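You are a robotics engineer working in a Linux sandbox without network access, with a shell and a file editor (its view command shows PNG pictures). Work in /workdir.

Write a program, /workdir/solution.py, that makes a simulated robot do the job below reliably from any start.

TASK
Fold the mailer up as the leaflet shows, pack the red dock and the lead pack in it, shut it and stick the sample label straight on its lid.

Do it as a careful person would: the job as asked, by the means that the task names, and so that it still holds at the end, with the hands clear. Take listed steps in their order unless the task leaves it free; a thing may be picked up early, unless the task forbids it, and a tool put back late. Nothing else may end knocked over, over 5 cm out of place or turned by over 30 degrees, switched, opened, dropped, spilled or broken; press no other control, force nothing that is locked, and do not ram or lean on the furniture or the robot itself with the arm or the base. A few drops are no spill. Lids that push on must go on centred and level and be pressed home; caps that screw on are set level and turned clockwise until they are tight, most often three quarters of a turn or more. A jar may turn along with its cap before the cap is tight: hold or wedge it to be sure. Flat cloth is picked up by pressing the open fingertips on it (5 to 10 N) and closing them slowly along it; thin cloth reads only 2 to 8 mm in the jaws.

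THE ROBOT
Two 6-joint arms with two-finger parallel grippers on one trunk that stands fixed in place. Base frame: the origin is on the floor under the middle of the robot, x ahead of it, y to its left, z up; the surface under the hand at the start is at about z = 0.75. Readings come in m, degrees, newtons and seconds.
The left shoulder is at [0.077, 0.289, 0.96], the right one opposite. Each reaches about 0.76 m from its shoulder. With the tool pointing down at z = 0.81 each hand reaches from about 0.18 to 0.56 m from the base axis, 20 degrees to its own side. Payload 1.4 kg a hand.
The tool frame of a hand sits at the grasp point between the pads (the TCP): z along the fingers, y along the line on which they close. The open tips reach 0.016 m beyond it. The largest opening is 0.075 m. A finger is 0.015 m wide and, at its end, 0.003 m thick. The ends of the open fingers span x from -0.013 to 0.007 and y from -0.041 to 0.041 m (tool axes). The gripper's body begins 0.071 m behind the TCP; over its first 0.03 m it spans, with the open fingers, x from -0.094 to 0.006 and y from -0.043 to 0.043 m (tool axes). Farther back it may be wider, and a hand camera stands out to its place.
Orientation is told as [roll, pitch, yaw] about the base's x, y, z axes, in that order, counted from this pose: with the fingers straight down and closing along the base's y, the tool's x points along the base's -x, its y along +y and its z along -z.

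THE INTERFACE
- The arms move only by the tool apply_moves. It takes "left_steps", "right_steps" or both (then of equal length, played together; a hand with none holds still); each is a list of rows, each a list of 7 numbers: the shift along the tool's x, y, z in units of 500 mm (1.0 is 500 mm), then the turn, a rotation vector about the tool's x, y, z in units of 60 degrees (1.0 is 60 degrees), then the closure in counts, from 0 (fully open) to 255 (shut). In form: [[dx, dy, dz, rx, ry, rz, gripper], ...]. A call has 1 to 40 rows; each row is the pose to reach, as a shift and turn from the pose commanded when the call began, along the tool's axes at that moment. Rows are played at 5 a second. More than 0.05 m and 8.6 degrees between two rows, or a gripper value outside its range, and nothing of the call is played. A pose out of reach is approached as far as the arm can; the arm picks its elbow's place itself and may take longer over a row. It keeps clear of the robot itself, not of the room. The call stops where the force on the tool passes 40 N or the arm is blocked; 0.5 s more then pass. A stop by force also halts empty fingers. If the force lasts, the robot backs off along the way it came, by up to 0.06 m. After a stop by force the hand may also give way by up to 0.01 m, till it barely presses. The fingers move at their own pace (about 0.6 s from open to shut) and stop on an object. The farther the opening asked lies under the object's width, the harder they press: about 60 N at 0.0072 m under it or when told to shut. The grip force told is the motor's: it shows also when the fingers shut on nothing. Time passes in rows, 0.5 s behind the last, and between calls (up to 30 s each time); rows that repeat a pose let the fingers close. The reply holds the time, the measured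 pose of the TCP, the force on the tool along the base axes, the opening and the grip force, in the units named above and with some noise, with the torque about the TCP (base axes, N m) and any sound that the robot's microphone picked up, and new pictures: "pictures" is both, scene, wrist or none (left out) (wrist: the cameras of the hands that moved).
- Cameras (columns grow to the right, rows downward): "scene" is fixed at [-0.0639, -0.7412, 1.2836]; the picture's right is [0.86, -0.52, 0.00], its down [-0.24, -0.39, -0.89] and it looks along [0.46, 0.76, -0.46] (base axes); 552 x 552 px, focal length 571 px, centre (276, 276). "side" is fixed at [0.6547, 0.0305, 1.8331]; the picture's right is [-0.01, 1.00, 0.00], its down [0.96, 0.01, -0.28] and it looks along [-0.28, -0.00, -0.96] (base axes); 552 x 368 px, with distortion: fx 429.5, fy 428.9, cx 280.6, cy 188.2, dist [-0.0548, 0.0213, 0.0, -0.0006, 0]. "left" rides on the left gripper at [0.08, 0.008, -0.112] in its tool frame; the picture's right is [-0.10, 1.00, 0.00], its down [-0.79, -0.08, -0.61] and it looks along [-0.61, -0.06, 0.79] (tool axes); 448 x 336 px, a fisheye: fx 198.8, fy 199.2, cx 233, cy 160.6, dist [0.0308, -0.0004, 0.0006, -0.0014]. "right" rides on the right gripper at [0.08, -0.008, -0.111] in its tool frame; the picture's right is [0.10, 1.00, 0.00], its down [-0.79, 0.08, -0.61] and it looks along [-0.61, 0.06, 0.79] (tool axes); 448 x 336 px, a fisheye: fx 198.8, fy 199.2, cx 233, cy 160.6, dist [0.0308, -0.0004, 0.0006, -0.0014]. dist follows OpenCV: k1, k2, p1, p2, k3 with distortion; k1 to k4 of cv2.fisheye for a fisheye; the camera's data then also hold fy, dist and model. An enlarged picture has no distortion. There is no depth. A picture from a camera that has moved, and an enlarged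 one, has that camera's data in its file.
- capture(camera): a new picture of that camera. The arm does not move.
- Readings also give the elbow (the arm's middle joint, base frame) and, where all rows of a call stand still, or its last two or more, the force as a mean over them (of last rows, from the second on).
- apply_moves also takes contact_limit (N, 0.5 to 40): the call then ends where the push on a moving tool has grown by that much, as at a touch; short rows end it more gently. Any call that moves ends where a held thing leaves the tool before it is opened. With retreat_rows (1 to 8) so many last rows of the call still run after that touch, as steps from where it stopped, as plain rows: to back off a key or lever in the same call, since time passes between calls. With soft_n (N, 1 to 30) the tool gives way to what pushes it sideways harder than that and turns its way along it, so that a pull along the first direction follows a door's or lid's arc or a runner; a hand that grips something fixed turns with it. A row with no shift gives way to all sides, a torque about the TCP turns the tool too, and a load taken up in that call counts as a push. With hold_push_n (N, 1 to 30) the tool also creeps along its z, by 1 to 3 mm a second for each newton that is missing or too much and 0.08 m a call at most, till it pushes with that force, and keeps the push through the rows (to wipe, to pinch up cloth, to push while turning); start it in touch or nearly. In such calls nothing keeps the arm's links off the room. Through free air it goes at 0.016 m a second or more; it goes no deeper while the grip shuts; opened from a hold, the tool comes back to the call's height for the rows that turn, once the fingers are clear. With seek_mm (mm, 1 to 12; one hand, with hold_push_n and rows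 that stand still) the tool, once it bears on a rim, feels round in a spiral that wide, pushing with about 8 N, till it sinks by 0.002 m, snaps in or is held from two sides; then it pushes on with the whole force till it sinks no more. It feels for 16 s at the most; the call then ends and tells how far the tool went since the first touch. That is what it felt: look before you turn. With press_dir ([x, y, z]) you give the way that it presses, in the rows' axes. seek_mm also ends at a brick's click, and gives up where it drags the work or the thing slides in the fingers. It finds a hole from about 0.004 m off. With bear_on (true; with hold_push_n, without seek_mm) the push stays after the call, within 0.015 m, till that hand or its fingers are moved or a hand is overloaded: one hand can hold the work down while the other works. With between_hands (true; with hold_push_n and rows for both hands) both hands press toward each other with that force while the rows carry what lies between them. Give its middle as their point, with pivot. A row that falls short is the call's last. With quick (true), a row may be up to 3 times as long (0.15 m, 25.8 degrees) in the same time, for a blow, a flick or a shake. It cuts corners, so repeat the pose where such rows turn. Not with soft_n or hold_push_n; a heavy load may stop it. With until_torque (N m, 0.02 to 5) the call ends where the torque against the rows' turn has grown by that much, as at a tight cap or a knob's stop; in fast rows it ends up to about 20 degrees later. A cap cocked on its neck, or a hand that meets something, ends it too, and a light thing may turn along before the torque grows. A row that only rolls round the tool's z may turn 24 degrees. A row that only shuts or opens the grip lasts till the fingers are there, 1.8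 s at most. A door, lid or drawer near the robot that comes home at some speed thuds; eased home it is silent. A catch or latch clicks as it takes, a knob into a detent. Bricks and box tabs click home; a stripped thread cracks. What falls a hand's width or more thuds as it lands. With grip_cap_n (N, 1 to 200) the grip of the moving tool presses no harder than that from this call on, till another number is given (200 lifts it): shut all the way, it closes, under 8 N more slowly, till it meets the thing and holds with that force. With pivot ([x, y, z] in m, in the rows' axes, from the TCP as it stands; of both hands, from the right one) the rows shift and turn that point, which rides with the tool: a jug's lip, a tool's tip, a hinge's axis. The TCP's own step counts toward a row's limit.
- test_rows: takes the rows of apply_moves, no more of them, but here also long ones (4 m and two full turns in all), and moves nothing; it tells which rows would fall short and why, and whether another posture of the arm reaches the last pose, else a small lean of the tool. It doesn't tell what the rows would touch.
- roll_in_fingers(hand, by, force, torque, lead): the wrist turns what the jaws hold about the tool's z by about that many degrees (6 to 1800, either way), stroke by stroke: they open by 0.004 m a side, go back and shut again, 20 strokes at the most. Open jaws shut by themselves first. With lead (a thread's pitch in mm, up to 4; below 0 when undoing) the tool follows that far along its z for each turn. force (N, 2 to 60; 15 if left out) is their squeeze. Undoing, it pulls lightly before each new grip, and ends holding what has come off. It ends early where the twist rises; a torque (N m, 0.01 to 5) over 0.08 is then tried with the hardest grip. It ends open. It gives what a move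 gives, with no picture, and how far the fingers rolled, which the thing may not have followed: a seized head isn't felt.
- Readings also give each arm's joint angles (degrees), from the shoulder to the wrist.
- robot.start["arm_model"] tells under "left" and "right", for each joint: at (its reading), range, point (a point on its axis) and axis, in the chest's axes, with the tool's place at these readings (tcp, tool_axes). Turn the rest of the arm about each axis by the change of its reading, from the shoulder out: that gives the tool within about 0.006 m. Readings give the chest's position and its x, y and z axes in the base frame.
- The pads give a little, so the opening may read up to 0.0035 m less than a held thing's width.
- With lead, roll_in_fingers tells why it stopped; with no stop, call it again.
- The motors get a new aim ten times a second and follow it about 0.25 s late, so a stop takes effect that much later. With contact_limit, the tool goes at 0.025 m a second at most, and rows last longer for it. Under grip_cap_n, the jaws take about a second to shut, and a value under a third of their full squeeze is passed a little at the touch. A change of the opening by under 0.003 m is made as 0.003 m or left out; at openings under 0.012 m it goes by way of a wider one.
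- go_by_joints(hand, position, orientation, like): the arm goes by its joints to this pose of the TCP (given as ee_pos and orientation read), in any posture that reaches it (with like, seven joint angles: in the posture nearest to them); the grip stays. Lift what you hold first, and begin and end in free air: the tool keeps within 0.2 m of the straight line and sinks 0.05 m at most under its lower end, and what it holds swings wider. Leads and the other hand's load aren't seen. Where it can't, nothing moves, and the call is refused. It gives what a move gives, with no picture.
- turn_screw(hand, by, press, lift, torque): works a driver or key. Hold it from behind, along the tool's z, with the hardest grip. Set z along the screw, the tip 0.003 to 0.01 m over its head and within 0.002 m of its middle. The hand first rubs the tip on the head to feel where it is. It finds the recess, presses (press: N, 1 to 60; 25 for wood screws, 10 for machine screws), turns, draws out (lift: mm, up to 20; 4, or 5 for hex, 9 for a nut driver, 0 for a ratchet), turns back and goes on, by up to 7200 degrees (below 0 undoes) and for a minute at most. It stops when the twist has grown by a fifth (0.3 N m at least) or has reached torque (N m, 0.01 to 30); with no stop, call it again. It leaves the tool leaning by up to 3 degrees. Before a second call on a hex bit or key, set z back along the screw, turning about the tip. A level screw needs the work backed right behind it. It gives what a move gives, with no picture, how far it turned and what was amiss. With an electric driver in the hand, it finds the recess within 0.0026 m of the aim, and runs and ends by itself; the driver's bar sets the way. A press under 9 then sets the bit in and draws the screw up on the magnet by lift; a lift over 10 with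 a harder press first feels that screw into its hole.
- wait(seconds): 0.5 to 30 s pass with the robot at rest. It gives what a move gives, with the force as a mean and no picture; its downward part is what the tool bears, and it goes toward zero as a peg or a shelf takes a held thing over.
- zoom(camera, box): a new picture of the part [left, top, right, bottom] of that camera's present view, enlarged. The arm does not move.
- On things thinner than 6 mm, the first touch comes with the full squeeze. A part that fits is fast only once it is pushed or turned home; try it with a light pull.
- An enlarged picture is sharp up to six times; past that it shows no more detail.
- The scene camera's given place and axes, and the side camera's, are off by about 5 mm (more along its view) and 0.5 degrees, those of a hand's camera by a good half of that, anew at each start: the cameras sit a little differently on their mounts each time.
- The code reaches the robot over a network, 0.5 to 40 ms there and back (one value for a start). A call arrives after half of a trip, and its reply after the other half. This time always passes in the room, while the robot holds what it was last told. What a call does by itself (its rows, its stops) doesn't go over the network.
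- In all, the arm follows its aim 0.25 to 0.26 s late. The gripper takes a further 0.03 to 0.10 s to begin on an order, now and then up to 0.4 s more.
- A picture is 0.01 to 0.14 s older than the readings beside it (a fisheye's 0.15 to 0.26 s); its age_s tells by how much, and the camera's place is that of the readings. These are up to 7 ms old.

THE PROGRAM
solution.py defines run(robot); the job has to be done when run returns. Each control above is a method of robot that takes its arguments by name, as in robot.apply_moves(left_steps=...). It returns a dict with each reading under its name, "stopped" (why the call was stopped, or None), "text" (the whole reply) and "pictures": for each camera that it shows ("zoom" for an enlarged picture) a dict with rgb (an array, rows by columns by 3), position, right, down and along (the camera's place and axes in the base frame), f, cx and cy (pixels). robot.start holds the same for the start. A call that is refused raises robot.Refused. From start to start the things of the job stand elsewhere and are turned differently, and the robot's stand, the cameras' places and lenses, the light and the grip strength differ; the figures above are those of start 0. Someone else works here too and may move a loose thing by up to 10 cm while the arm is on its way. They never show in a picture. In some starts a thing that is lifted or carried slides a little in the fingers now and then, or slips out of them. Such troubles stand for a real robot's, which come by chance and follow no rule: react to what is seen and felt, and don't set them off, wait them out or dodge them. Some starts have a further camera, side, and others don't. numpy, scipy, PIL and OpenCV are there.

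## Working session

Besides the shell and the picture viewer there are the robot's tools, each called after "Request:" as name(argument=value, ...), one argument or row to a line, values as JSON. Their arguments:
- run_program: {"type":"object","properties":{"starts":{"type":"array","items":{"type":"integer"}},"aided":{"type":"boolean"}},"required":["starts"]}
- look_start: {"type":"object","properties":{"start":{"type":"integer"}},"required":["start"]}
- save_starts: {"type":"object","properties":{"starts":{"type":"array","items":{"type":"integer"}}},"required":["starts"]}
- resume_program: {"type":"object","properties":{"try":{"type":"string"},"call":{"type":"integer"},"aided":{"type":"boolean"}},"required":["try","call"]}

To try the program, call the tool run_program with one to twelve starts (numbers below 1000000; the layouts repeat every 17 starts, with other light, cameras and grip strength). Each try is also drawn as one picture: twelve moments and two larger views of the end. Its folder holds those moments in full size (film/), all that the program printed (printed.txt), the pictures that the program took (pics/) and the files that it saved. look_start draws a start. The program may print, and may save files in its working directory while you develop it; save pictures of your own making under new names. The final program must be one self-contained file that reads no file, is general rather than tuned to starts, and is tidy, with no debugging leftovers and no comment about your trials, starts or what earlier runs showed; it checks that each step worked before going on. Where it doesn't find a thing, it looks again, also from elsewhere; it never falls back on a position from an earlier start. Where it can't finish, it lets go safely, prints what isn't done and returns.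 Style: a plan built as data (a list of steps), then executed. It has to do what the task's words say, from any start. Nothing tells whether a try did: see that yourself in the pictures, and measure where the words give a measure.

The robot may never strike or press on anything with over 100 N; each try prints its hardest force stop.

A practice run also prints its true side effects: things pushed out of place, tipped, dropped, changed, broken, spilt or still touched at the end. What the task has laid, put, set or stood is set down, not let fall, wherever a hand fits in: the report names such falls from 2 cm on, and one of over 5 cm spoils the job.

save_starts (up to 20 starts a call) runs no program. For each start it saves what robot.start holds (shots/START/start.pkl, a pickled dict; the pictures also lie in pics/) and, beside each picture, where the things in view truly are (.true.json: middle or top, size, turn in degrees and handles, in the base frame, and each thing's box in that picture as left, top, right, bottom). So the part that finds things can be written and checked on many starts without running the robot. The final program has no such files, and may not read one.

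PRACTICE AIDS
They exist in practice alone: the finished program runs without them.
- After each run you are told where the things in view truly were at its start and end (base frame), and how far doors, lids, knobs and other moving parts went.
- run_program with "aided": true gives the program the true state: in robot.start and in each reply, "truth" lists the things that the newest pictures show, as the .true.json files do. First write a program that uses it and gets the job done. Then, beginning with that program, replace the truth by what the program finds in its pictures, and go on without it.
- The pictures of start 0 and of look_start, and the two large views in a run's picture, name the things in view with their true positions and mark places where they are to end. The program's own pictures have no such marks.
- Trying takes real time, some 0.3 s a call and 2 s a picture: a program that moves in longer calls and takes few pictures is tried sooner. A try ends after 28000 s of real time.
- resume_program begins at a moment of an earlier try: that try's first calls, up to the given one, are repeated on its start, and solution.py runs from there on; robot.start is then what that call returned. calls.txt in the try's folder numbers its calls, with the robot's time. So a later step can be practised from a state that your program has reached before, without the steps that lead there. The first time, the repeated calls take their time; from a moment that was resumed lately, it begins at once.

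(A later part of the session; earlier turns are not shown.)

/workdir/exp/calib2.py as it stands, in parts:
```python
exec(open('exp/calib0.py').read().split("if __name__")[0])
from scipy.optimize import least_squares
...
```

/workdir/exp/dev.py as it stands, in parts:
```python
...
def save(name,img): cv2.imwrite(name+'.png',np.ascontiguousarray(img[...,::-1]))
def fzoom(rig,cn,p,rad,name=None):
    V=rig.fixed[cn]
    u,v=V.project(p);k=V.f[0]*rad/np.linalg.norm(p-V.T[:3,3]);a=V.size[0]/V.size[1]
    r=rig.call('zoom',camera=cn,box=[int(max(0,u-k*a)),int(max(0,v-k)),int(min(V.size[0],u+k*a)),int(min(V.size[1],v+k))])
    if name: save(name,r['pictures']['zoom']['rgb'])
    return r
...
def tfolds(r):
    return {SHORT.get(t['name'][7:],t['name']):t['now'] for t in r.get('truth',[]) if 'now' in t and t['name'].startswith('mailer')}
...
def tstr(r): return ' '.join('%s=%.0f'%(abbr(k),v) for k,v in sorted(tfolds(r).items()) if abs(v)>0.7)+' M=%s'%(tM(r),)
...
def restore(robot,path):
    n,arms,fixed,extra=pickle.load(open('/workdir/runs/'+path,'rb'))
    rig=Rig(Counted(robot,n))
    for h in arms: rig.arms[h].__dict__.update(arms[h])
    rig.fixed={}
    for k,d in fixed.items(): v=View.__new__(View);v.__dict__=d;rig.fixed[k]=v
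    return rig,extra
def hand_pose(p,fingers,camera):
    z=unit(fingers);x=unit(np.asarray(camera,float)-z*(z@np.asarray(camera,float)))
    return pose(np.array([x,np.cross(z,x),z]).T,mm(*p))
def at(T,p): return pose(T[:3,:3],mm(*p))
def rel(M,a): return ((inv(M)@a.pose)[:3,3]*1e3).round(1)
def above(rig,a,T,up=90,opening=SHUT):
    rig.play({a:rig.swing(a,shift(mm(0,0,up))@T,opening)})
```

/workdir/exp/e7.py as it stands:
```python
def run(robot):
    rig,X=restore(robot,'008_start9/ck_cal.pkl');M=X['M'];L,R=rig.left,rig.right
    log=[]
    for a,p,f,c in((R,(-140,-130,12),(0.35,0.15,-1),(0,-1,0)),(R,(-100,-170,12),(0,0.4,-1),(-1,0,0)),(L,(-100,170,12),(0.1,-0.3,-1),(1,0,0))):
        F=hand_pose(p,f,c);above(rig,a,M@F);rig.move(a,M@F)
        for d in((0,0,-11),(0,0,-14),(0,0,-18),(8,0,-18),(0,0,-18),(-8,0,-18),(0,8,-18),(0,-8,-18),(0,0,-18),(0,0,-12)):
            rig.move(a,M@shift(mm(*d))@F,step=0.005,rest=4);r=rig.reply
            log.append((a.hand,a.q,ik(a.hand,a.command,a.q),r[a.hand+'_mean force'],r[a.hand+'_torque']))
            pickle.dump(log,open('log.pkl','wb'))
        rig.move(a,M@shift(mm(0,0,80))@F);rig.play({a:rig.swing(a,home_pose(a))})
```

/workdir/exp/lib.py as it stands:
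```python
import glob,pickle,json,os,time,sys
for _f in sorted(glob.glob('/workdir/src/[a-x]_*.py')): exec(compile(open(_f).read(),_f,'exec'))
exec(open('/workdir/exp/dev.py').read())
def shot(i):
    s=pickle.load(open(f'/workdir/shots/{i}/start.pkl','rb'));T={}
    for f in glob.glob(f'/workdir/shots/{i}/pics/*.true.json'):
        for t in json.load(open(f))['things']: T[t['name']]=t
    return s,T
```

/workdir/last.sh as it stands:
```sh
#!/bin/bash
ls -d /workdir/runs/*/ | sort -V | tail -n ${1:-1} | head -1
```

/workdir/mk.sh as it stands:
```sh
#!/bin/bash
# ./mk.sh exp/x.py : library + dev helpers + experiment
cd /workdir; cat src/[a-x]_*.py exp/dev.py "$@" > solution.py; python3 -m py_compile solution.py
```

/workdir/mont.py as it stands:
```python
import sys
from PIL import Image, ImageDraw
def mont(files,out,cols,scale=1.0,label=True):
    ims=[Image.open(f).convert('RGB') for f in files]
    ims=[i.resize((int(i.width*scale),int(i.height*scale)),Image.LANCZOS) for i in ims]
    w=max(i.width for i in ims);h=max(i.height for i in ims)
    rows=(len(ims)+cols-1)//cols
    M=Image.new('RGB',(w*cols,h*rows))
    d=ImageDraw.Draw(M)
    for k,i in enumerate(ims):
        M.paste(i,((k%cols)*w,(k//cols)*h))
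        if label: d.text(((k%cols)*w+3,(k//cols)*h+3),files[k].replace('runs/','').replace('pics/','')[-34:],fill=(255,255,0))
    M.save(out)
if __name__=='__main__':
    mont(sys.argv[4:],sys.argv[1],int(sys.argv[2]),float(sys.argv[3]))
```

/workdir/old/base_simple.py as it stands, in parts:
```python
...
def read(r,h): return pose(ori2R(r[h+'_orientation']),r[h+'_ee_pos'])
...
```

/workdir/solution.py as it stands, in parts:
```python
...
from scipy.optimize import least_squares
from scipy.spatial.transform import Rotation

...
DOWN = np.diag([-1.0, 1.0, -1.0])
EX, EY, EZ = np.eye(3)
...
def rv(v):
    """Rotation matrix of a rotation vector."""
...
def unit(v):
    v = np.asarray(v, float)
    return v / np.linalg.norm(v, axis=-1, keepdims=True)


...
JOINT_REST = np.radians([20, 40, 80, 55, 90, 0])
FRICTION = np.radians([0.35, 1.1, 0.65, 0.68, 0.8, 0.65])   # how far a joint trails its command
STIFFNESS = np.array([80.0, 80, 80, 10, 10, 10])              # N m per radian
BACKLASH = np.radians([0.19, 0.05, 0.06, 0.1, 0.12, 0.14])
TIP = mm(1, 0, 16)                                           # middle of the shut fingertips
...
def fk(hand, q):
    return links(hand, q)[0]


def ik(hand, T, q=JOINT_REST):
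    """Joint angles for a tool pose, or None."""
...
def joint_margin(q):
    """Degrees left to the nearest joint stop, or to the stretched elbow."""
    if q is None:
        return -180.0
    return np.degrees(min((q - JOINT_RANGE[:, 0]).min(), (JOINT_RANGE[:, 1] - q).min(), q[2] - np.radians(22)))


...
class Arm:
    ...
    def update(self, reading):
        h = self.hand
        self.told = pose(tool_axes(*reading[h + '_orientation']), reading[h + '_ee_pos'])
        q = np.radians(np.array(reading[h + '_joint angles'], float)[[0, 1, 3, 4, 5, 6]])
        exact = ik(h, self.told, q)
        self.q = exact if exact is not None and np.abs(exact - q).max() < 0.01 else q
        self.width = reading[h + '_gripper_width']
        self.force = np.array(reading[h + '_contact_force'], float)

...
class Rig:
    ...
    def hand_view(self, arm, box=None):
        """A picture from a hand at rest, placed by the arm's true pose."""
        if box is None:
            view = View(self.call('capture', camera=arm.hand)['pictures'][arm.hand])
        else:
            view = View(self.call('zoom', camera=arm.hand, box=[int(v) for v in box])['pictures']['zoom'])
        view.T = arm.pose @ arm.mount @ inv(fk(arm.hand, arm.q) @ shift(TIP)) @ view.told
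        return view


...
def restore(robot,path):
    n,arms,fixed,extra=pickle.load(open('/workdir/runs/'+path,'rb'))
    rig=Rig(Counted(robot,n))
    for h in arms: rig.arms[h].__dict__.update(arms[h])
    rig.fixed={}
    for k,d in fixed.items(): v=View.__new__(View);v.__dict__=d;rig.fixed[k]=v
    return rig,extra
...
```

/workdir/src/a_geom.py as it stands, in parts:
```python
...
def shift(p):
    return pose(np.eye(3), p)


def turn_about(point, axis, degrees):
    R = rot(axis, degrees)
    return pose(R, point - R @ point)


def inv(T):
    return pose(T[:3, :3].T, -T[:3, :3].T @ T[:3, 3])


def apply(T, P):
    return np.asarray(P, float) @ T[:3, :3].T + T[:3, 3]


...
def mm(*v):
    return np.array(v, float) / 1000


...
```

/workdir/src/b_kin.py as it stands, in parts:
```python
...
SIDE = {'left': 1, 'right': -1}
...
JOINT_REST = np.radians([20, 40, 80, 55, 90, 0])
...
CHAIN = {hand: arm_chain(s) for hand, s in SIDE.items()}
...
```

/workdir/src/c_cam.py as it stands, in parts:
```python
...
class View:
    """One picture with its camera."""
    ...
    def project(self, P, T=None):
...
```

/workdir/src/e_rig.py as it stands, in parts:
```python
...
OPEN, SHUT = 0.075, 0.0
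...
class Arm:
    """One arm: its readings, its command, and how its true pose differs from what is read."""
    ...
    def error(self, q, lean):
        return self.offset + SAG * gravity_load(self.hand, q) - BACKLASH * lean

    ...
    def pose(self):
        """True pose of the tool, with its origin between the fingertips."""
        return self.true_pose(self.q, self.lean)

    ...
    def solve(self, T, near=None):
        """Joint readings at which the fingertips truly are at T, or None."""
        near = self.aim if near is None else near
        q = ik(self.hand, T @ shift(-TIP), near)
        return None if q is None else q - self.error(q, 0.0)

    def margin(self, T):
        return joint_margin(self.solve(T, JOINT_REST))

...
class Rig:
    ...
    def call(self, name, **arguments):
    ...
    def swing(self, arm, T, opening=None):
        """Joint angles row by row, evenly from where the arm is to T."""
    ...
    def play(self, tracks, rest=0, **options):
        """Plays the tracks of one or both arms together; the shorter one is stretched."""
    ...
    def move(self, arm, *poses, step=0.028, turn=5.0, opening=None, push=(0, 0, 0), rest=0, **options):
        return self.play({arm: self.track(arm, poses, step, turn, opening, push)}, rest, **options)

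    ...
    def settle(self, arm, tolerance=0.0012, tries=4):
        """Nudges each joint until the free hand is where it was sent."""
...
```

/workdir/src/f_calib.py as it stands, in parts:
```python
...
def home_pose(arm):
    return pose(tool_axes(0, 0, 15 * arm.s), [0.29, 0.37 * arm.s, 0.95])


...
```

Request:
resume_program(
  try="008_start9",
  call=24,
  aided=true,
)

```text
start 9: the program crashed; ended at 80 s after 36 calls; force stops 0; side effects: sample box is still touched; picture: runs/015_start9/film.png
truly, at the start (base frame, m): mailer middle [0.413, 0.03, 0.751], turned -87.0 degrees; red dock middle [0.404, -0.253, 0.779], turned 143.0 degrees; mailer inside top [0.417, 0.03, 0.752], turned -87.0 degrees; lead pack middle [0.344, -0.325, 0.765], turned 137.0 degrees; sample label middle [0.396, 0.39, 0.825], turned -60.0 degrees; mailer right inner wall middle [0.423, -0.15, 0.751], turned to -0.1 degrees (shut 90.0, open 0.0); sample tray middle [0.375, -0.288, 0.757], turned 140.0 degrees; mailer right wall top middle [0.421, -0.117, 0.751], turned to -0.1 degrees (shut 90.0, open 0.0); mailer right front ear middle [0.337, -0.075, 0.751], turned to 0.0 degrees (shut 90.0, open 0.0); mailer right outer wall middle [0.419, -0.083, 0.751], turned to 0.1 degrees (shut 90.0, open 0.0); mailer left front ear middle [0.327, 0.127, 0.751], turned to 0.0 degrees (shut 90.0, open 0.0); mailer front wall middle [0.331, 0.026, 0.751], turned to 0.0 degrees (shut 90.0, open 0.0); mailer right back ear middle [0.5, -0.066, 0.751], turned to -0.0 degrees (shut 90.0, open 0.0); mailer left outer wall middle [0.407, 0.143, 0.751], turned to 0.0 degrees (shut 90.0, open 0.0); mailer left wall top middle [0.406, 0.177, 0.751], turned to -0.0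 degrees (shut 90.0, open 0.0); mailer left inner wall middle [0.404, 0.211, 0.751], turned to -0.0 degrees (shut 90.0, open 0.0)
truly, at the end (base frame, m): mailer middle [0.424, 0.026, 0.751], turned -80.0 degrees; red dock middle [0.424, -0.262, 0.779], turned 135.0 degrees; mailer inside top [0.428, 0.027, 0.752], turned -80.0 degrees; lead pack middle [0.355, -0.324, 0.765], turned 129.0 degrees; sample label middle [0.396, 0.39, 0.825], turned -60.0 degrees; mailer left outer wall middle [0.405, 0.137, 0.751], turned to 0.0 degrees (shut 90.0, open 0.0); mailer left back ear middle [0.487, 0.139, 0.751], turned to 0.0 degrees (shut 90.0, open 0.0); mailer left wall top middle [0.399, 0.171, 0.751], turned to -0.0 degrees (shut 90.0, open 0.0); mailer front wall middle [0.343, 0.012, 0.751], turned to -0.0 degrees (shut 90.0, open 0.0); mailer back wall middle [0.506, 0.041, 0.751], turned to 0.0 degrees (shut 90.0, open 0.0); mailer right front ear middle [0.362, -0.087, 0.751], turned to 0.0 degrees (shut 90.0, open 0.0); mailer left inner wall middle [0.393, 0.204, 0.751], turned to -0.0 degrees (shut 90.0, open 0.0); mailer left front ear middle [0.327, 0.111, 0.751], turned to 0.0 degrees (shut 90.0, open 0.0); mailer left lid wing middle [0.571, 0.15, 0.751], turned to 0.0 degrees (shut 90.0, open 0.0); mailer lid middle [0.587, 0.055, 0.751], turned to -0.0 degrees (shut 90.0, open 0.0); mailer right outer wall middle [0.444, -0.085, 0.751], turned to 0.0 degrees (shut 90.0, open 0.0)
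truly, parts that move: mailer right inner wall turns from 90 (shut) to 0 (open) degrees: -0.1 at the start, -0.1 to -0.1 on the way, -0.1 at the end; mailer right wall top turns from 90 (shut) to 0 (open) degrees: -0.1 at the start, -0.1 to -0 on the way, -0 at the end; mailer right front ear turns from 90 (shut) to 0 (open) degrees: 0 at the start, 0 to 0 on the way, 0 at the end; mailer right outer wall turns from 90 (shut) to 0 (open) degrees: 0.1 at the start, 0 to 0.1 on the way, 0 at the end; mailer left front ear turns from 90 (shut) to 0 (open) degrees: 0 at the start, 0 to 0 on the way, 0 at the end; mailer front wall turns from 90 (shut) to 0 (open) degrees: 0 at the start, 0 to 1 on the way, -0 at the end; mailer right back ear turns from 90 (shut) to 0 (open) degrees: -0 at the start, -0 to -0 on the way, 0 at the end; mailer left outer wall turns from 90 (shut) to 0 (open) degrees: 0 at the start, 0 to 0 on the way, 0 at the end
A  [-119.9  -47.     2.7] [-1.  0.  7.]  
A  [-113.1  -46.8    2.4] [-9. -3.  4.]  
A 3 [-97.4 -47.    7.2] [-3. -3.  0.] front=1 
A 6 [-73.2 -37.4  12.5] [-1.  1. -2.] front=1 
A 10 [-70.1 -35.4  18.4] [-1. -1. -2.] front=1 
A 20 [-69.3 -37.2  25.4] [-1. -1. -2.] front=1 
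A 30 [-65.6 -39.2  33.1] [-0.  0. -2.] front=1 
A off [-130.8  -52.    47.6] [ 2.  3. -1.] front=1 
C  [-122.3  -49.5    3.7] [-0.  0.  8.] front=1 
C  [-104.6  -47.9    3.6] [-7. -3.  3.]  
C 3 [-68.9 -39.1  15.4] [-1. -1. -1.]  
C 6 [-66.9 -38.4  16.9] [-1. -0. -0.]  
C 10 [-65.2 -37.   22.5] [ 0. -0. -2.]  
C 20 [-65.  -39.6  30.3] [-1.  0. -2.]  
C 30 [-63.7 -42.   36. ] [-1. -0. -2.]  
C off [-127.5  -54.1   48.6] [ 2.  2. -1.]  
Traceback (most recent call last):
  File "solution.py", line 679, in run
    above(rig,R,P((-121,-50,8)),40,op);rig.move(R,P((-121,-50,8)));rig.settle(R)
    ~~~~~^^^^^^^^^^^^^^^^^^^^^^^^^^^^^
  File "solution.py", line 665, in above
    rig.play({a:rig.swing(a,shift(mm(0,0,up))@T,opening)})
                ~~~~~~~~~^^^^^^^^^^^^^^^^^^^^^^^^^^^^^^^
  File "solution.py", line 481, in swing
    raise Trouble('the %s hand cannot reach %s' % (arm.hand, np.round(T[:3, 3], 3)))
<run_path>.Trouble: the right hand cannot reach [ 0.291 -0.029  0.798]
```

```bash
cd /workdir && d=$(./last.sh) && python3 mont.py v/a.png 2 0.9 $d/zA.png $d/zC.png
```

```text
(no output)
```

View /workdir/v/a.png

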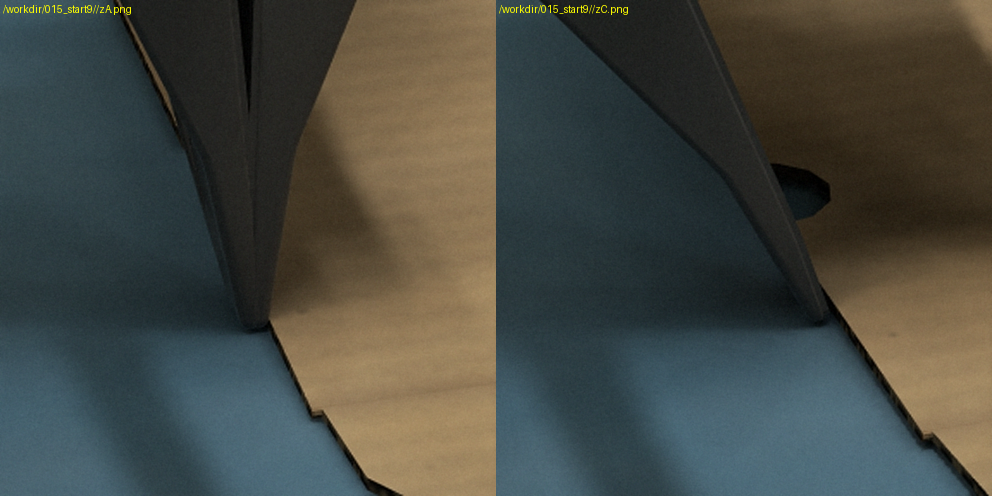

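```bash
cd /workdir && cat > exp/e8.py <<'E'
def run(robot):
    rig,X=restore(robot,'008_start9/ck_cal.pkl');M=X['M'];L,R=rig.left,rig.right
    Y=-25
    H=hand_pose((45,Y,5),(0.1,-0.6,-1),(1,0,0))
    above(rig,L,M@H);rig.move(L,M@H);rig.move(L,M@at(H,(45,Y,2)),step=0.005,push=(0,0,-14))
    print(rel(M,L))
    rig.call('capture',camera='side')
    for name,f,c,op,off in(('A',(0,0,-1),(0,-1,0),SHUT,(0,2.5,0)),('C',(0.27,0,-1),(0,-1,0),0.05,(0,-25,0))):
        F=hand_pose((0,0,0),f,c);o=np.array(off,float)
        if name!='B': o[1]*=np.sign(F[0,1])
        O=shift(-o/1000)
        P=lambda p:M@at(F,p)@O
        now=lambda:(inv(M)@R.pose@inv(O))[:3,3]*1e3
        def go(p,f=(0,0,0),tag=''):
            rig.move(R,P(p),step=0.004,push=M[:3,:3]@f);print(name,tag,now().round(1),R.force.round(),tstr(rig.reply))
        above(rig,R,P((-121,Y,8)),40,op);rig.move(R,P((-121,Y,8)));rig.settle(R)
        go((-121,Y,1),(0,0,-2));go((-115,Y,1),(6,0,-2))
        p0=now();r=64
        for th in(3,6,10,20,30):
            c,s=np.cos(np.radians(th)),np.sin(np.radians(th))
            go(p0+(r-r*c+0.1*th,0,r*s),(5*c,0,-5*s+1),th)
        fzoom(rig,'scene',apply(M,mm(-90,-30,20)),0.09,'y'+name)
        go((-130,Y,50),tag='off')
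        if tfolds(rig.reply).get('front',0)>3: break
E
./mk.sh exp/e8.py
```

```text
(no output)
```

Request:
resume_program(
  try="008_start9",
  call=24,
  aided=true,
)

```text
start 9: the program crashed; ended at 38 s after 0 calls; force stops 0; side effects: none; picture: runs/016_start9/film.png
truly, at the start (base frame, m): mailer middle [0.413, 0.03, 0.751], turned -87.0 degrees; red dock middle [0.404, -0.253, 0.779], turned 143.0 degrees; mailer inside top [0.417, 0.03, 0.752], turned -87.0 degrees; lead pack middle [0.344, -0.325, 0.765], turned 137.0 degrees; sample label middle [0.396, 0.39, 0.825], turned -60.0 degrees; mailer right inner wall middle [0.423, -0.15, 0.751], turned to -0.1 degrees (shut 90.0, open 0.0); sample tray middle [0.375, -0.288, 0.757], turned 140.0 degrees; mailer right wall top middle [0.421, -0.117, 0.751], turned to -0.1 degrees (shut 90.0, open 0.0); mailer right front ear middle [0.337, -0.075, 0.751], turned to 0.0 degrees (shut 90.0, open 0.0); mailer right outer wall middle [0.419, -0.083, 0.751], turned to 0.1 degrees (shut 90.0, open 0.0); mailer left front ear middle [0.327, 0.127, 0.751], turned to 0.0 degrees (shut 90.0, open 0.0); mailer front wall middle [0.331, 0.026, 0.751], turned to 0.0 degrees (shut 90.0, open 0.0); mailer right back ear middle [0.5, -0.066, 0.751], turned to -0.0 degrees (shut 90.0, open 0.0); mailer left outer wall middle [0.407, 0.143, 0.751], turned to 0.0 degrees (shut 90.0, open 0.0); mailer left wall top middle [0.406, 0.177, 0.751], turned to -0.0 degrees (shut 90.0, open 0.0); mailer left inner wall middle [0.404, 0.211, 0.751], turned to -0.0 degrees (shut 90.0, open 0.0)
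truly, at the end (base frame, m): mailer middle [0.413, 0.03, 0.751], turned -87.0 degrees; red dock middle [0.404, -0.253, 0.779], turned 143.0 degrees; mailer inside top [0.417, 0.03, 0.752], turned -87.0 degrees; lead pack middle [0.344, -0.325, 0.765], turned 137.0 degrees; sample label middle [0.396, 0.39, 0.825], turned -60.0 degrees; label feeder middle [0.434, 0.411, 0.787], turned -60.0 degrees; sample tray middle [0.375, -0.288, 0.757], turned 140.0 degrees; mailer left inner wall middle [0.404, 0.211, 0.751], turned to -0.0 degrees (shut 90.0, open 0.0); mailer left wall top middle [0.406, 0.177, 0.751], turned to -0.0 degrees (shut 90.0, open 0.0); mailer left front ear middle [0.327, 0.127, 0.751], turned to 0.0 degrees (shut 90.0, open 0.0); mailer left outer wall middle [0.407, 0.143, 0.751], turned to 0.0 degrees (shut 90.0, open 0.0); mailer right inner wall middle [0.423, -0.15, 0.751], turned to -0.1 degrees (shut 90.0, open 0.0); mailer right wall top middle [0.421, -0.117, 0.751], turned to -0.1 degrees (shut 90.0, open 0.0); mailer right front ear middle [0.337, -0.075, 0.751], turned to 0.0 degrees (shut 90.0, open 0.0); mailer left back ear middle [0.489, 0.135, 0.751], turned to -0.0 degrees (shut 90.0, open 0.0); mailer right outer wall middle [0.419, -0.083, 0.751], turned to 0.1 degrees (shut 90.0, open 0.0)
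truly, parts that move: mailer right inner wall turns from 90 (shut) to 0 (open) degrees: -0.1 at the start, -0.1 to -0.1 on the way, -0.1 at the end; mailer right wall top turns from 90 (shut) to 0 (open) degrees: -0.1 at the start, -0.1 to -0.1 on the way, -0.1 at the end; mailer right front ear turns from 90 (shut) to 0 (open) degrees: 0 at the start, 0 to 0 on the way, 0 at the end; mailer right outer wall turns from 90 (shut) to 0 (open) degrees: 0.1 at the start, 0.1 to 0.1 on the way, 0.1 at the end; mailer left front ear turns from 90 (shut) to 0 (open) degrees: 0 at the start, 0 to 0 on the way, 0 at the end; mailer front wall turns from 90 (shut) to 0 (open) degrees: 0 at the start, 0 to 0 on the way, 0 at the end; mailer right back ear turns from 90 (shut) to 0 (open) degrees: -0 at the start, -0 to -0 on the way, -0 at the end; mailer left outer wall turns from 90 (shut) to 0 (open) degrees: 0 at the start, 0 to 0 on the way, 0 at the end
Traceback (most recent call last):
  File "solution.py", line 670, in run
    above(rig,L,M@H);rig.move(L,M@H);rig.move(L,M@at(H,(45,Y,2)),step=0.005,push=(0,0,-14))
    ~~~~~^^^^^^^^^^^
  File "solution.py", line 665, in above
    rig.play({a:rig.swing(a,shift(mm(0,0,up))@T,opening)})
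                ~~~~~~~~~^^^^^^^^^^^^^^^^^^^^^^^^^^^^^^^
  File "solution.py", line 481, in swing
    raise Trouble('the %s hand cannot reach %s' % (arm.hand, np.round(T[:3, 3], 3)))
<run_path>.Trouble: the left hand cannot reach [0.461 0.004 0.845]
```

```bash
cd /workdir && cat > dry.py <<'E'
"""dry.py RUN/ck.pkl : runs solution.py on an ideal fake robot (reach check only)"""
import sys,pickle,io,contextlib,traceback,os
import numpy as np
G={'__name__':'sol'};exec(compile(open('/workdir/solution.py').read(),'solution.py','exec'),G)
globals().update({k:G[k] for k in('fk','ik','pose','rv','Rotation','DOWN','FRICTION','BACKLASH')})
n,arms,fixed,extra=pickle.load(open('/workdir/runs/'+sys.argv[1],'rb'))
S=pickle.load(open('/workdir/shots/9/start.pkl','rb'))
class Fake:
    class Refused(Exception): pass
    def __init__(s):
        s.cmd={h:a['command'].copy() for h,a in arms.items()};s.q={h:a['q'].copy() for h,a in arms.items()};s.t=0;s.w={h:a['width'] for h,a in arms.items()};s.start=s.reply()
    def reply(s):
        r={'text':'','stopped':None,'t':s.t,'truth':[],'pictures':dict(S['pictures'],zoom=S['pictures']['scene'])}
        for h,q in s.q.items():
            T=fk(h,q);r[h+'_ee_pos']=T[:3,3];r[h+'_orientation']=Rotation.from_matrix(T[:3,:3]@DOWN).as_euler('xyz',degrees=True)
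            r[h+'_joint angles']=np.insert(np.degrees(q),2,0);r[h+'_gripper_width']=s.w[h];r[h+'_contact_force']=r[h+'_mean force']=r[h+'_torque']=[0,0,0];r[h+'_gripper_force']=0
        return r
    def apply_moves(s,**k):
        for h in s.q:
            if h+'_steps' in k:
                rows=np.array(k[h+'_steps']);assert len(rows)<=40
                Ds=[np.eye(4)]+[pose(rv(np.radians(60*r[3:6])),0.5*r[:3]) for r in rows]
                for A,B in zip(Ds,Ds[1:]):
                    d,a=G['gap'](A,B)
                    if d>0.05 or a>8.6: print('ROW TOO LONG',h,d,a)
                s.cmd[h]=s.cmd[h]@Ds[-1];s.w[h]=0.075*(1-rows[-1,6]/255);n=len(rows)
                s.q[h]=RIG[0].arms[h].aim.copy()
        s.t+=0.5+0.2*n
        return s.reply()
    def __getattr__(s,k): return lambda **kw:s.reply()
RIG=[];_i=G['Rig'].__init__
def init(self,*a): _i(self,*a);RIG[:]=[self]
G['Rig'].__init__=init
os.makedirs('/tmp/dry',exist_ok=True);os.chdir('/tmp/dry')
f=Fake();out=io.StringIO()
try:
    with contextlib.redirect_stdout(out): G['run'](f)
    print('dry ok, t=%.0f'%f.t)
except Exception: print(out.getvalue()[-300:]);print(''.join(traceback.format_exc().splitlines(True)[3:])[-700:])
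for l in out.getvalue().splitlines():
    if 'TOO LONG' in l or 'CLASH' in l: print(l)
E
sed -i 's/H=hand_pose((45,Y,5),(0.1,-0.6,-1),(1,0,0))/H=hand_pose((45,Y,5),(0.3,-0.6,-1),(1,-0.5,0))/' exp/e8.py; ./mk.sh exp/e8.py; python3 dry.py 008_start9/ck_cal.pkl
python3 - <<'E'
exec(open('exp/lib.py').read())
a=type('A',(),{})()
# margins over camera azimuth for left hand at a spot
for p in((0.46,0.0,0.755),(0.46,0,0.84),(0.36,0,0.755)):
  for tilt in(0,20,35):
    d=unit(np.array([p[0]-.06,p[1]-.3,0]));f=d*np.sin(np.radians(tilt))-EZ*np.cos(np.radians(tilt))
    print(p,tilt,[int(joint_margin(ik('left',pose(hand_pose((0,0,0),f,(np.cos(b),np.sin(b),0))[:3,:3],p)@shift(-TIP)))) for b in np.radians(np.arange(-180,180,30))])
E
```

```text
                                          ~~~~~~~~^^^
  File "solution.py", line 670, in run
    above(rig,L,M@H);rig.move(L,M@H);rig.move(L,M@at(H,(45,Y,2)),step=0.005,push=(0,0,-14))
    ~~~~~^^^^^^^^^^^
  File "solution.py", line 665, in above
    rig.play({a:rig.swing(a,shift(mm(0,0,up))@T,opening)})
                ~~~~~~~~~^^^^^^^^^^^^^^^^^^^^^^^^^^^^^^^
  File "solution.py", line 481, in swing
    raise Trouble('the %s hand cannot reach %s' % (arm.hand, np.round(T[:3, 3], 3)))
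sol.Trouble: the left hand cannot reach [0.461 0.004 0.845]

(0.46, 0.0, 0.755) 0 [-180, 18, 26, -4, -36, -69, -21, 9, 24, 8, -180, -180]
(0.46, 0.0, 0.755) 20 [59, 54, 27, -2, -35, -70, -19, 11, 39, 61, 57, 55]
(0.46, 0.0, 0.755) 35 [70, 52, 27, 1, -31, -71, -15, 13, 38, 63, 71, 73]
(0.46, 0, 0.84) 0 [-180, -180, 12, -4, -36, -69, -21, 9, 7, -180, -180, -180]
(0.46, 0, 0.84) 20 [45, 49, 27, -2, -35, -70, -19, 11, 39, 47, 44, 43]
(0.46, 0, 0.84) 35 [74, 52, 27, 1, -31, -71, -15, 13, 38, 63, 72, 71]
(0.36, 0, 0.755) 0 [37, 41, 19, -12, -45, -78, -12, 19, 41, 37, 35, 35]
(0.36, 0, 0.755) 20 [66, 48, 20, -9, -44, -79, -9, 20, 48, 66, 69, 69]
(0.36, 0, 0.755) 35 [47, 43, 22, -5, -41, -82, -5, 22, 43, 47, 50, 50]
```

```bash
cd /workdir && sed -i 's/(0.3,-0.6,-1),(1,-0.5,0))/(0.0,-0.5,-1),(0.2,1,0))/' exp/e8.py; ./mk.sh exp/e8.py; python3 dry.py 008_start9/ck_cal.pkl
```

```text
dry ok, t=35
```

Request:
resume_program(
  try="008_start9",
  call=24,
  aided=true,
)

```text
start 9: the program crashed; ended at 52 s after 7 calls; force stops 0; side effects: sample box is still touched; picture: runs/017_start9/film.png
truly, at the start (base frame, m): mailer middle [0.413, 0.03, 0.751], turned -87.0 degrees; red dock middle [0.404, -0.253, 0.779], turned 143.0 degrees; mailer inside top [0.417, 0.03, 0.752], turned -87.0 degrees; lead pack middle [0.344, -0.325, 0.765], turned 137.0 degrees; sample label middle [0.396, 0.39, 0.825], turned -60.0 degrees; mailer right inner wall middle [0.423, -0.15, 0.751], turned to -0.1 degrees (shut 90.0, open 0.0); sample tray middle [0.375, -0.288, 0.757], turned 140.0 degrees; mailer right wall top middle [0.421, -0.117, 0.751], turned to -0.1 degrees (shut 90.0, open 0.0); mailer right front ear middle [0.337, -0.075, 0.751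], turned to 0.0 degrees (shut 90.0, open 0.0); mailer right outer wall middle [0.419, -0.083, 0.751], turned to 0.1 degrees (shut 90.0, open 0.0); mailer left front ear middle [0.327, 0.127, 0.751], turned to 0.0 degrees (shut 90.0, open 0.0); mailer front wall middle [0.331, 0.026, 0.751], turned to 0.0 degrees (shut 90.0, open 0.0); mailer right back ear middle [0.5, -0.066, 0.751], turned to -0.0 degrees (shut 90.0, open 0.0); mailer left outer wall middle [0.407, 0.143, 0.751], turned to 0.0 degrees (shut 90.0, open 0.0); mailer left wall top middle [0.406, 0.177, 0.751], turned to -0.0 degrees (shut 90.0, open 0.0); mailer left inner wall middle [0.404, 0.211, 0.751], turned to -0.0 degrees (shut 90.0, open 0.0)
truly, at the end (base frame, m): mailer middle [0.413, 0.03, 0.751], turned -87.0 degrees; red dock middle [0.404, -0.253, 0.779], turned 143.0 degrees; mailer inside top [0.417, 0.03, 0.752], turned -87.0 degrees; lead pack middle [0.344, -0.325, 0.765], turned 137.0 degrees; sample label middle [0.396, 0.39, 0.825], turned -60.0 degrees; mailer back wall middle [0.496, 0.035, 0.751], turned to 0.0 degrees (shut 90.0, open 0.0); mailer right back ear middle [0.5, -0.066, 0.751], turned to 0.0 degrees (shut 90.0, open 0.0); mailer right outer wall middle [0.419, -0.083, 0.751], turned to 0.1 degrees (shut 90.0, open 0.0); mailer right front ear middle [0.337, -0.075, 0.751], turned to 0.0 degrees (shut 90.0, open 0.0); mailer lid middle [0.578, 0.039, 0.751], turned to 0.0 degrees (shut 90.0, open 0.0); mailer left back ear middle [0.489, 0.135, 0.751], turned to 0.0 degrees (shut 90.0, open 0.0); mailer front wall middle [0.331, 0.026, 0.751], turned to 0.0 degrees (shut 90.0, open 0.0); mailer right wall top middle [0.421, -0.117, 0.751], turned to -0.1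 degrees (shut 90.0, open 0.0); mailer left outer wall middle [0.407, 0.143, 0.751], turned to 0.0 degrees (shut 90.0, open 0.0); mailer right inner wall middle [0.423, -0.15, 0.751], turned to -0.1 degrees (shut 90.0, open 0.0); mailer right lid wing middle [0.584, -0.057, 0.751], turned to -0.0 degrees (shut 90.0, open 0.0)
truly, parts that move: mailer right inner wall turns from 90 (shut) to 0 (open) degrees: -0.1 at the start, -0.1 to -0.1 on the way, -0.1 at the end; mailer right wall top turns from 90 (shut) to 0 (open) degrees: -0.1 at the start, -0.1 to -0.1 on the way, -0.1 at the end; mailer right front ear turns from 90 (shut) to 0 (open) degrees: 0 at the start, 0 to 0 on the way, 0 at the end; mailer right outer wall turns from 90 (shut) to 0 (open) degrees: 0.1 at the start, 0.1 to 0.1 on the way, 0.1 at the end; mailer left front ear turns from 90 (shut) to 0 (open) degrees: 0 at the start, 0 to 0 on the way, 0 at the end; mailer front wall turns from 90 (shut) to 0 (open) degrees: 0 at the start, 0 to 0 on the way, 0 at the end; mailer right back ear turns from 90 (shut) to 0 (open) degrees: -0 at the start, -0 to -0 on the way, 0 at the end; mailer left outer wall turns from 90 (shut) to 0 (open) degrees: 0 at the start, 0 to 0 on the way, 0 at the end
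[ 38.6 -20.    1.1]
   ! 29 right hand out of reach, approached as far as the arm can: row 18 (row 18: the arm would meet the other arm; short by 0.016 m and 3.0 degrees)
   ! 29 the right forearm leant on something, up to 6 N
   ! 30 right hand out of reach, approached as far as the arm can: row 1 (row 1: the arm would meet the other arm; short by 0.019 m and 2.0 degrees)
   ! 30 the right forearm leant on something, up to 6 N
Traceback (most recent call last):
  File "solution.py", line 681, in run
    above(rig,R,P((-121,Y,8)),40,op);rig.move(R,P((-121,Y,8)));rig.settle(R)
                                                               ~~~~~~~~~~^^^
  File "solution.py", line 521, in settle
    self.call('apply_moves', **{arm.hand + '_steps': [row]})
    ~~~~~~~~~^^^^^^^^^^^^^^^^^^^^^^^^^^^^^^^^^^^^^^^^^^^^^^^
  File "solution.py", line 451, in call
    reply = getattr(self.robot, name)(**arguments)
  File "solution.py", line 645, in g
    return f(**kw)
Refused: row 1 steps farther than a row can; nothing moved
```

```bash
cd /workdir && cat > exp/e9.py <<'E'
def run(robot):
    rig,X=restore(robot,'008_start9/ck_cal.pkl');M=X['M'];L,R=rig.left,rig.right
    rig.play({L:rig.swing(L,home_pose(L))})
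    out=[]
    for k,(p,f,c) in enumerate((((430,-30,800),(0,0,-1),(-0.5,-0.85,0)),((430,-30,800),(0,0,-1),(0.85,-0.5,0)),((500,50,800),(0.85,-0.1,-0.6),(-1,0,0)))):
        T=hand_pose(p,f,c)
        if R.margin(T)<3: print('skip',k);continue
        rig.play({R:rig.swing(R,T,OPEN if k==1 else SHUT)},rest=2)
        for cn in('scene','side'):
            r=fzoom(rig,cn,apply(R.pose,mm(-20,0,-150)),0.19)
            out.append((R.q+R.error(R.q,R.lean),R.opening,r['pictures']['zoom']))
    pickle.dump(out,open('log.pkl','wb'))
E
./mk.sh exp/e9.py; python3 dry.py 008_start9/ck_cal.pkl
```

```text
dry ok, t=18
```

Request:
resume_program(
  try="008_start9",
  call=24,
)

```text
start 9: the program ran to its end; ended at 56 s after 10 calls; force stops 0; side effects: none; picture: runs/018_start9/film.png
truly, at the start (base frame, m): mailer middle [0.413, 0.03, 0.751], turned -87.0 degrees; red dock middle [0.404, -0.253, 0.779], turned 143.0 degrees; mailer inside top [0.417, 0.03, 0.752], turned -87.0 degrees; lead pack middle [0.344, -0.325, 0.765], turned 137.0 degrees; sample label middle [0.396, 0.39, 0.825], turned -60.0 degrees; mailer right inner wall middle [0.423, -0.15, 0.751], turned to -0.1 degrees (shut 90.0, open 0.0); sample tray middle [0.375, -0.288, 0.757], turned 140.0 degrees; mailer right wall top middle [0.421, -0.117, 0.751], turned to -0.1 degrees (shut 90.0, open 0.0); mailer right front ear middle [0.337, -0.075, 0.751], turned to 0.0 degrees (shut 90.0, open 0.0); mailer right outer wall middle [0.419, -0.083, 0.751], turned to 0.1 degrees (shut 90.0, open 0.0); mailer left front ear middle [0.327, 0.127, 0.751], turned to 0.0 degrees (shut 90.0, open 0.0); mailer front wall middle [0.331, 0.026, 0.751], turned to 0.0 degrees (shut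 90.0, open 0.0); mailer right back ear middle [0.5, -0.066, 0.751], turned to -0.0 degrees (shut 90.0, open 0.0); mailer left outer wall middle [0.407, 0.143, 0.751], turned to 0.0 degrees (shut 90.0, open 0.0); mailer left wall top middle [0.406, 0.177, 0.751], turned to -0.0 degrees (shut 90.0, open 0.0); mailer left inner wall middle [0.404, 0.211, 0.751], turned to -0.0 degrees (shut 90.0, open 0.0)
truly, at the end (base frame, m): mailer middle [0.413, 0.03, 0.751], turned -87.0 degrees; red dock middle [0.404, -0.253, 0.779], turned 143.0 degrees; mailer inside top [0.417, 0.03, 0.752], turned -87.0 degrees; lead pack middle [0.344, -0.325, 0.765], turned 137.0 degrees; sample label middle [0.396, 0.39, 0.825], turned -60.0 degrees; mailer back wall middle [0.496, 0.035, 0.751], turned to -0.0 degrees (shut 90.0, open 0.0); mailer left back ear middle [0.489, 0.135, 0.751], turned to -0.0 degrees (shut 90.0, open 0.0); mailer lid middle [0.578, 0.039, 0.751], turned to 0.0 degrees (shut 90.0, open 0.0); mailer left lid wing middle [0.574, 0.135, 0.751], turned to -0.0 degrees (shut 90.0, open 0.0); mailer right back ear middle [0.5, -0.066, 0.751], turned to -0.0 degrees (shut 90.0, open 0.0); mailer left outer wall middle [0.407, 0.143, 0.751], turned to 0.0 degrees (shut 90.0, open 0.0); mailer right lid wing middle [0.584, -0.057, 0.751], turned to -0.0 degrees (shut 90.0, open 0.0); mailer left wall top middle [0.406, 0.177, 0.751], turned to -0.0 degrees (shut 90.0, open 0.0); mailer right outer wall middle [0.419, -0.083, 0.751], turned to 0.1 degrees (shut 90.0, open 0.0); mailer front wall middle [0.331, 0.026, 0.751], turned to 0.0 degrees (shut 90.0, open 0.0); mailer tuck flap middle [0.657, 0.043, 0.751], turned to 0.0 degrees (shut 90.0, open 0.0)
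truly, parts that move: mailer right inner wall turns from 90 (shut) to 0 (open) degrees: -0.1 at the start, -0.1 to -0.1 on the way, -0.1 at the end; mailer right wall top turns from 90 (shut) to 0 (open) degrees: -0.1 at the start, -0.1 to -0.1 on the way, -0.1 at the end; mailer right front ear turns from 90 (shut) to 0 (open) degrees: 0 at the start, 0 to 0 on the way, 0 at the end; mailer right outer wall turns from 90 (shut) to 0 (open) degrees: 0.1 at the start, 0.1 to 0.1 on the way, 0.1 at the end; mailer left front ear turns from 90 (shut) to 0 (open) degrees: 0 at the start, 0 to 0 on the way, 0 at the end; mailer front wall turns from 90 (shut) to 0 (open) degrees: 0 at the start, 0 to 0 on the way, 0 at the end; mailer right back ear turns from 90 (shut) to 0 (open) degrees: -0 at the start, -0 to -0 on the way, -0 at the end; mailer left outer wall turns from 90 (shut) to 0 (open) degrees: 0 at the start, 0 to 0 on the way, 0 at the end
```

```bash
cd /workdir && python3 - <<'E'
s=open('src/b_kin.py').read()
s+='''def beads(a, b, radius, n):
    """A row of balls from a to b: x, y, z and radius, given in mm."""
    return np.linspace([*a, np.ravel(radius)[0]], [*b, np.ravel(radius)[-1]], n) / 1000


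# The arm as balls: link by link for the stretched left arm, the hand in the axes of the fingertips.
LINK_BALLS = {1: beads((80, 300, 960), (80, 300, 1224), 45, 6),
              2: np.r_[beads((20, 300, 1224), (20, 300, 1469), 42, 8), beads((80, 300, 1224), (80, 300, 1224), 50, 1)],
              3: beads((-20, 300, 1500), (-45, 300, 1543), 40, 2),
              4: beads((20, 305, 1543), (20, 270, 1543), 38, 2)}
HAND_BALLS = np.concatenate([beads((-45, 0, -150), (-45, 0, -125), 34, 2), beads((80, 0, -135), (80, 0, -135), 27, 1),
                             beads((10, 0, -125), (50, 0, -135), 18, 3)]
                            + [beads((-78, y, -101), (-10, y, -101), 19, 4) for y in (-36, -12, 12, 36)])
FINGER_BALLS = np.concatenate([beads((3.5, 1, -3), (2, 3, -28), (3, 4.5), 6), beads((-3.5, 1, -3), (-13, 3, -28), (3, 4.5), 6),
                               beads((-1, 5, -37), (-6, 11, -72), (7, 13), 4), beads((-20, 5, -37), (-75, 11, -75), (7, 14), 5),
                               beads((-22, 8, -55), (-40, 11, -72), (10, 13), 2)])


def hand_balls(T, opening):
    fingers = [(FINGER_BALLS + [0, opening / 2, 0, 0]) * [1, s, 1, 1] for s in (1, -1)]
    balls = np.concatenate(fingers + [HAND_BALLS])
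    return np.c_[apply(T, balls[:, :3]), balls[:, 3]]


def arm_balls(hand, q, opening):
    points, axes, tool = CHAIN[hand]
    T, balls = np.eye(4), []
    for j in range(6):
        T = T @ turn_about(points[j], axes[j], np.degrees(q[j]))
        if j in LINK_BALLS:
            balls.append(np.c_[apply(T, LINK_BALLS[j][:, :3] * [1, SIDE[hand], 1]), LINK_BALLS[j][:, 3]])
    return np.concatenate([hand_balls(T @ tool @ shift(TIP), opening)] + balls)


def ball_gap(A, B):
    return (np.linalg.norm(A[:, None, :3] - B[:, :3], axis=-1) - A[:, 3:] - B[:, 3]).min()


'''
open('src/b_kin.py','w').write(s)
E
cat > exp/t_balls.py <<'E'
exec(open('exp/lib.py').read())
log=pickle.load(open('runs/018_start9/log.pkl','rb'));fs=[]
for i,(q,op,pic) in enumerate(log):
    v=View(pic);img=cv2.convertScaleAbs(v.rgb,alpha=1.8).copy()
    B=arm_balls('right',q,op);m=np.zeros(img.shape[:2],np.uint8)
    for b in B:
        u=v.project(b[:3]);r=v.f[0]*b[3]/np.linalg.norm(b[:3]-v.T[:3,3]);cv2.circle(m,tuple(np.round(u).astype(int)),int(round(r)),1,-1)
    c,_=cv2.findContours(m,cv2.RETR_LIST,cv2.CHAIN_APPROX_NONE);cv2.drawContours(img,c,-1,(255,0,0),1)
    save('v/b%d'%i,img);fs.append('v/b%d.png'%i)
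os.system('python3 mont.py v/a.png 3 0.9 '+' '.join(fs[::2]+fs[1::2]))
E
python3 exp/t_balls.py
```

```text
(no output)
```

View /workdir/v/a.png

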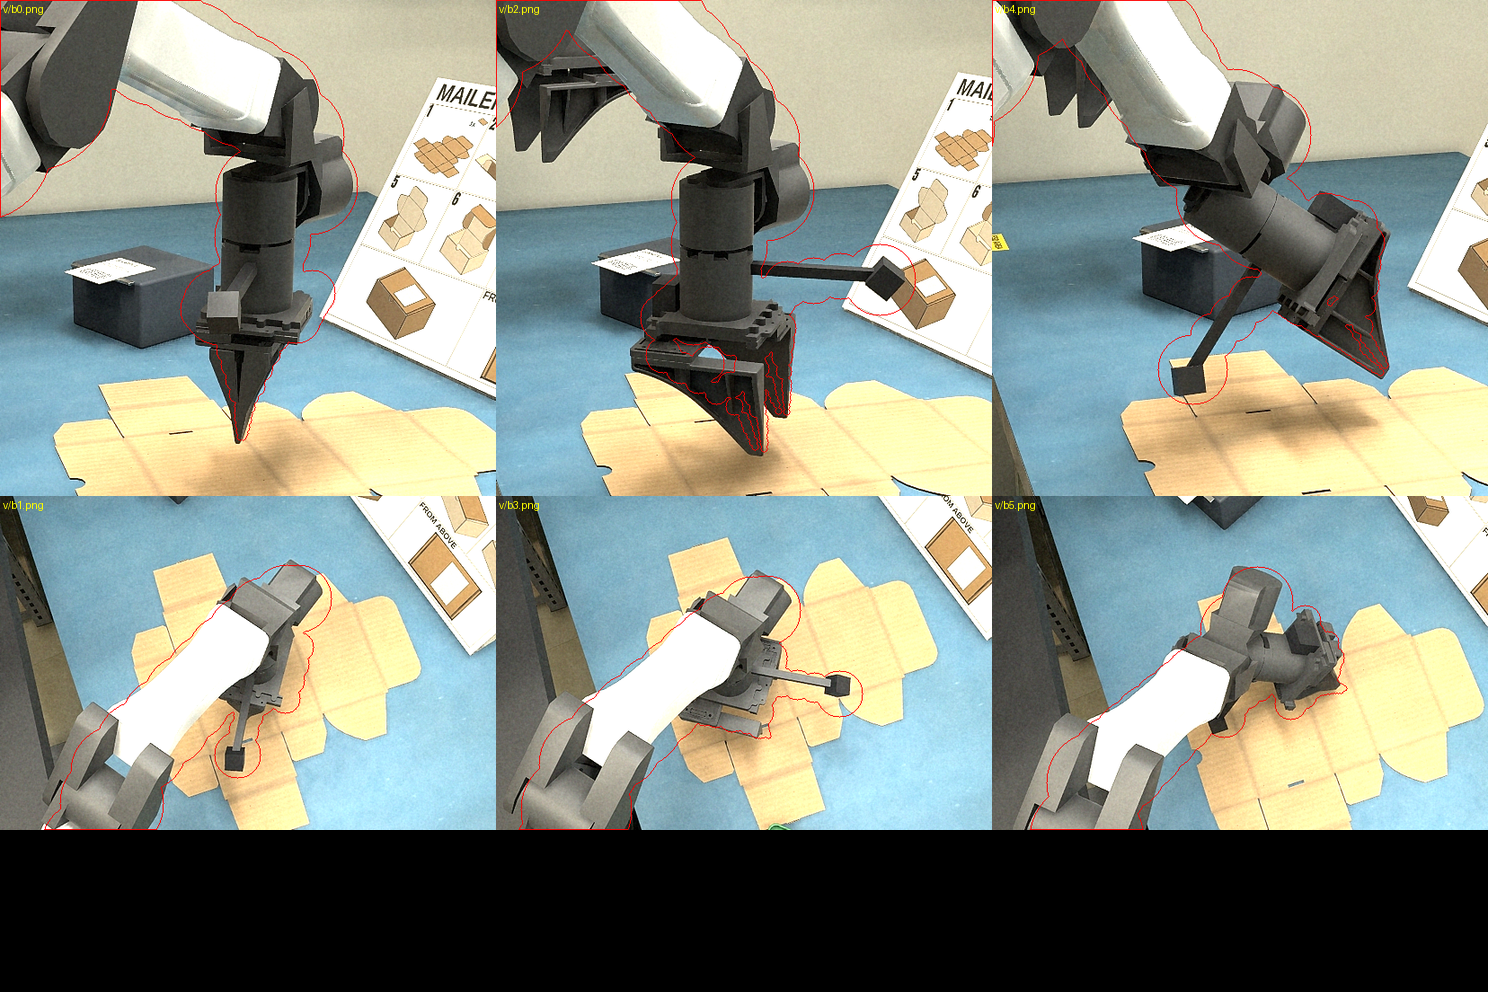

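```bash
cd /workdir && python3 - <<'E'
s=open('src/b_kin.py').read()
s=s.replace("beads((80, 0, -135), (80, 0, -135), 27, 1),\n                             beads((10, 0, -125), (50, 0, -135), 18, 3)]","beads((84, 0, -135), (84, 0, -135), 21, 1),\n                             beads((0, 0, -150), (60, 0, -140), 10, 5), beads((-85, 0, -115), (-85, 0, -115), 24, 1)]")
s=s.replace("[beads((-78, y, -101), (-10, y, -101), 19, 4) for y in (-36, -12, 12, 36)]","[beads((-78, y, -100), (-10, y, -100), 18, 4) for y in (-30, 0, 30)]")
s=s.replace("beads((-22, 8, -55), (-40, 11, -72), (10, 13), 2)])","beads((-22, 8, -55), (-40, 11, -72), (10, 13), 2), beads((-85, 11, -84), (-5, 11, -84), 13, 5)])")
open('src/b_kin.py','w').write(s)
E
python3 - <<'E'
exec(open('exp/lib.py').read())
n,arms,fixed,X=pickle.load(open('runs/008_start9/ck_cal.pkl','rb'));M=X['M']
A={}
for h in arms: A[h]=Arm.__new__(Arm);A[h].__dict__.update(arms[h])
def B(h,p,f,c,op=0):
    q=A[h].solve(M@hand_pose(p,f,c),JOINT_REST);return arm_balls(h,q,op)
def g(a,b):
    D=np.linalg.norm(a[:,None,:3]-b[:,:3],axis=-1)-a[:,3:]-b[:,3];i,j=np.unravel_index(D.argmin(),D.shape);print(round(D.min()*1e3,1),i,j,a[i],b[j],len(a))
g(B('left',(25,70,2),(0.1,-0.5,-1),(-0.2,1,0)),B('right',(-38,-50,42),(0.2,0,-1),(0,-1,0)))
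g(B('left',(45,-25,2),(0,-0.5,-1),(0.2,1,0)),B('right',(-123,-25,48),(0,0,-1),(0,-1,0)))
g(B('left',(45,-25,2),(0,-0.5,-1),(0.2,1,0)),B('right',(-123,-25,8),(0,0,-1),(0,-1,0)))
print(B('left',(-100,170,2),(0.3,0,-1),(-1,0,0))[[56,57,58]])
E
```

```text
2.8 65 65 [0.418 0.072 0.874 0.018] [0.391 0.053 0.895 0.018] 96
-2.1 87 92 [0.374 0.102 1.075 0.042] [0.319 0.077 1.022 0.04 ] 96
22.5 88 92 [0.396 0.088 1.052 0.042] [0.319 0.077 0.981 0.04 ] 96
[[0.311 0.195 0.906 0.034]
 [0.317 0.196 0.881 0.034]
 [0.19  0.189 0.859 0.021]]
```

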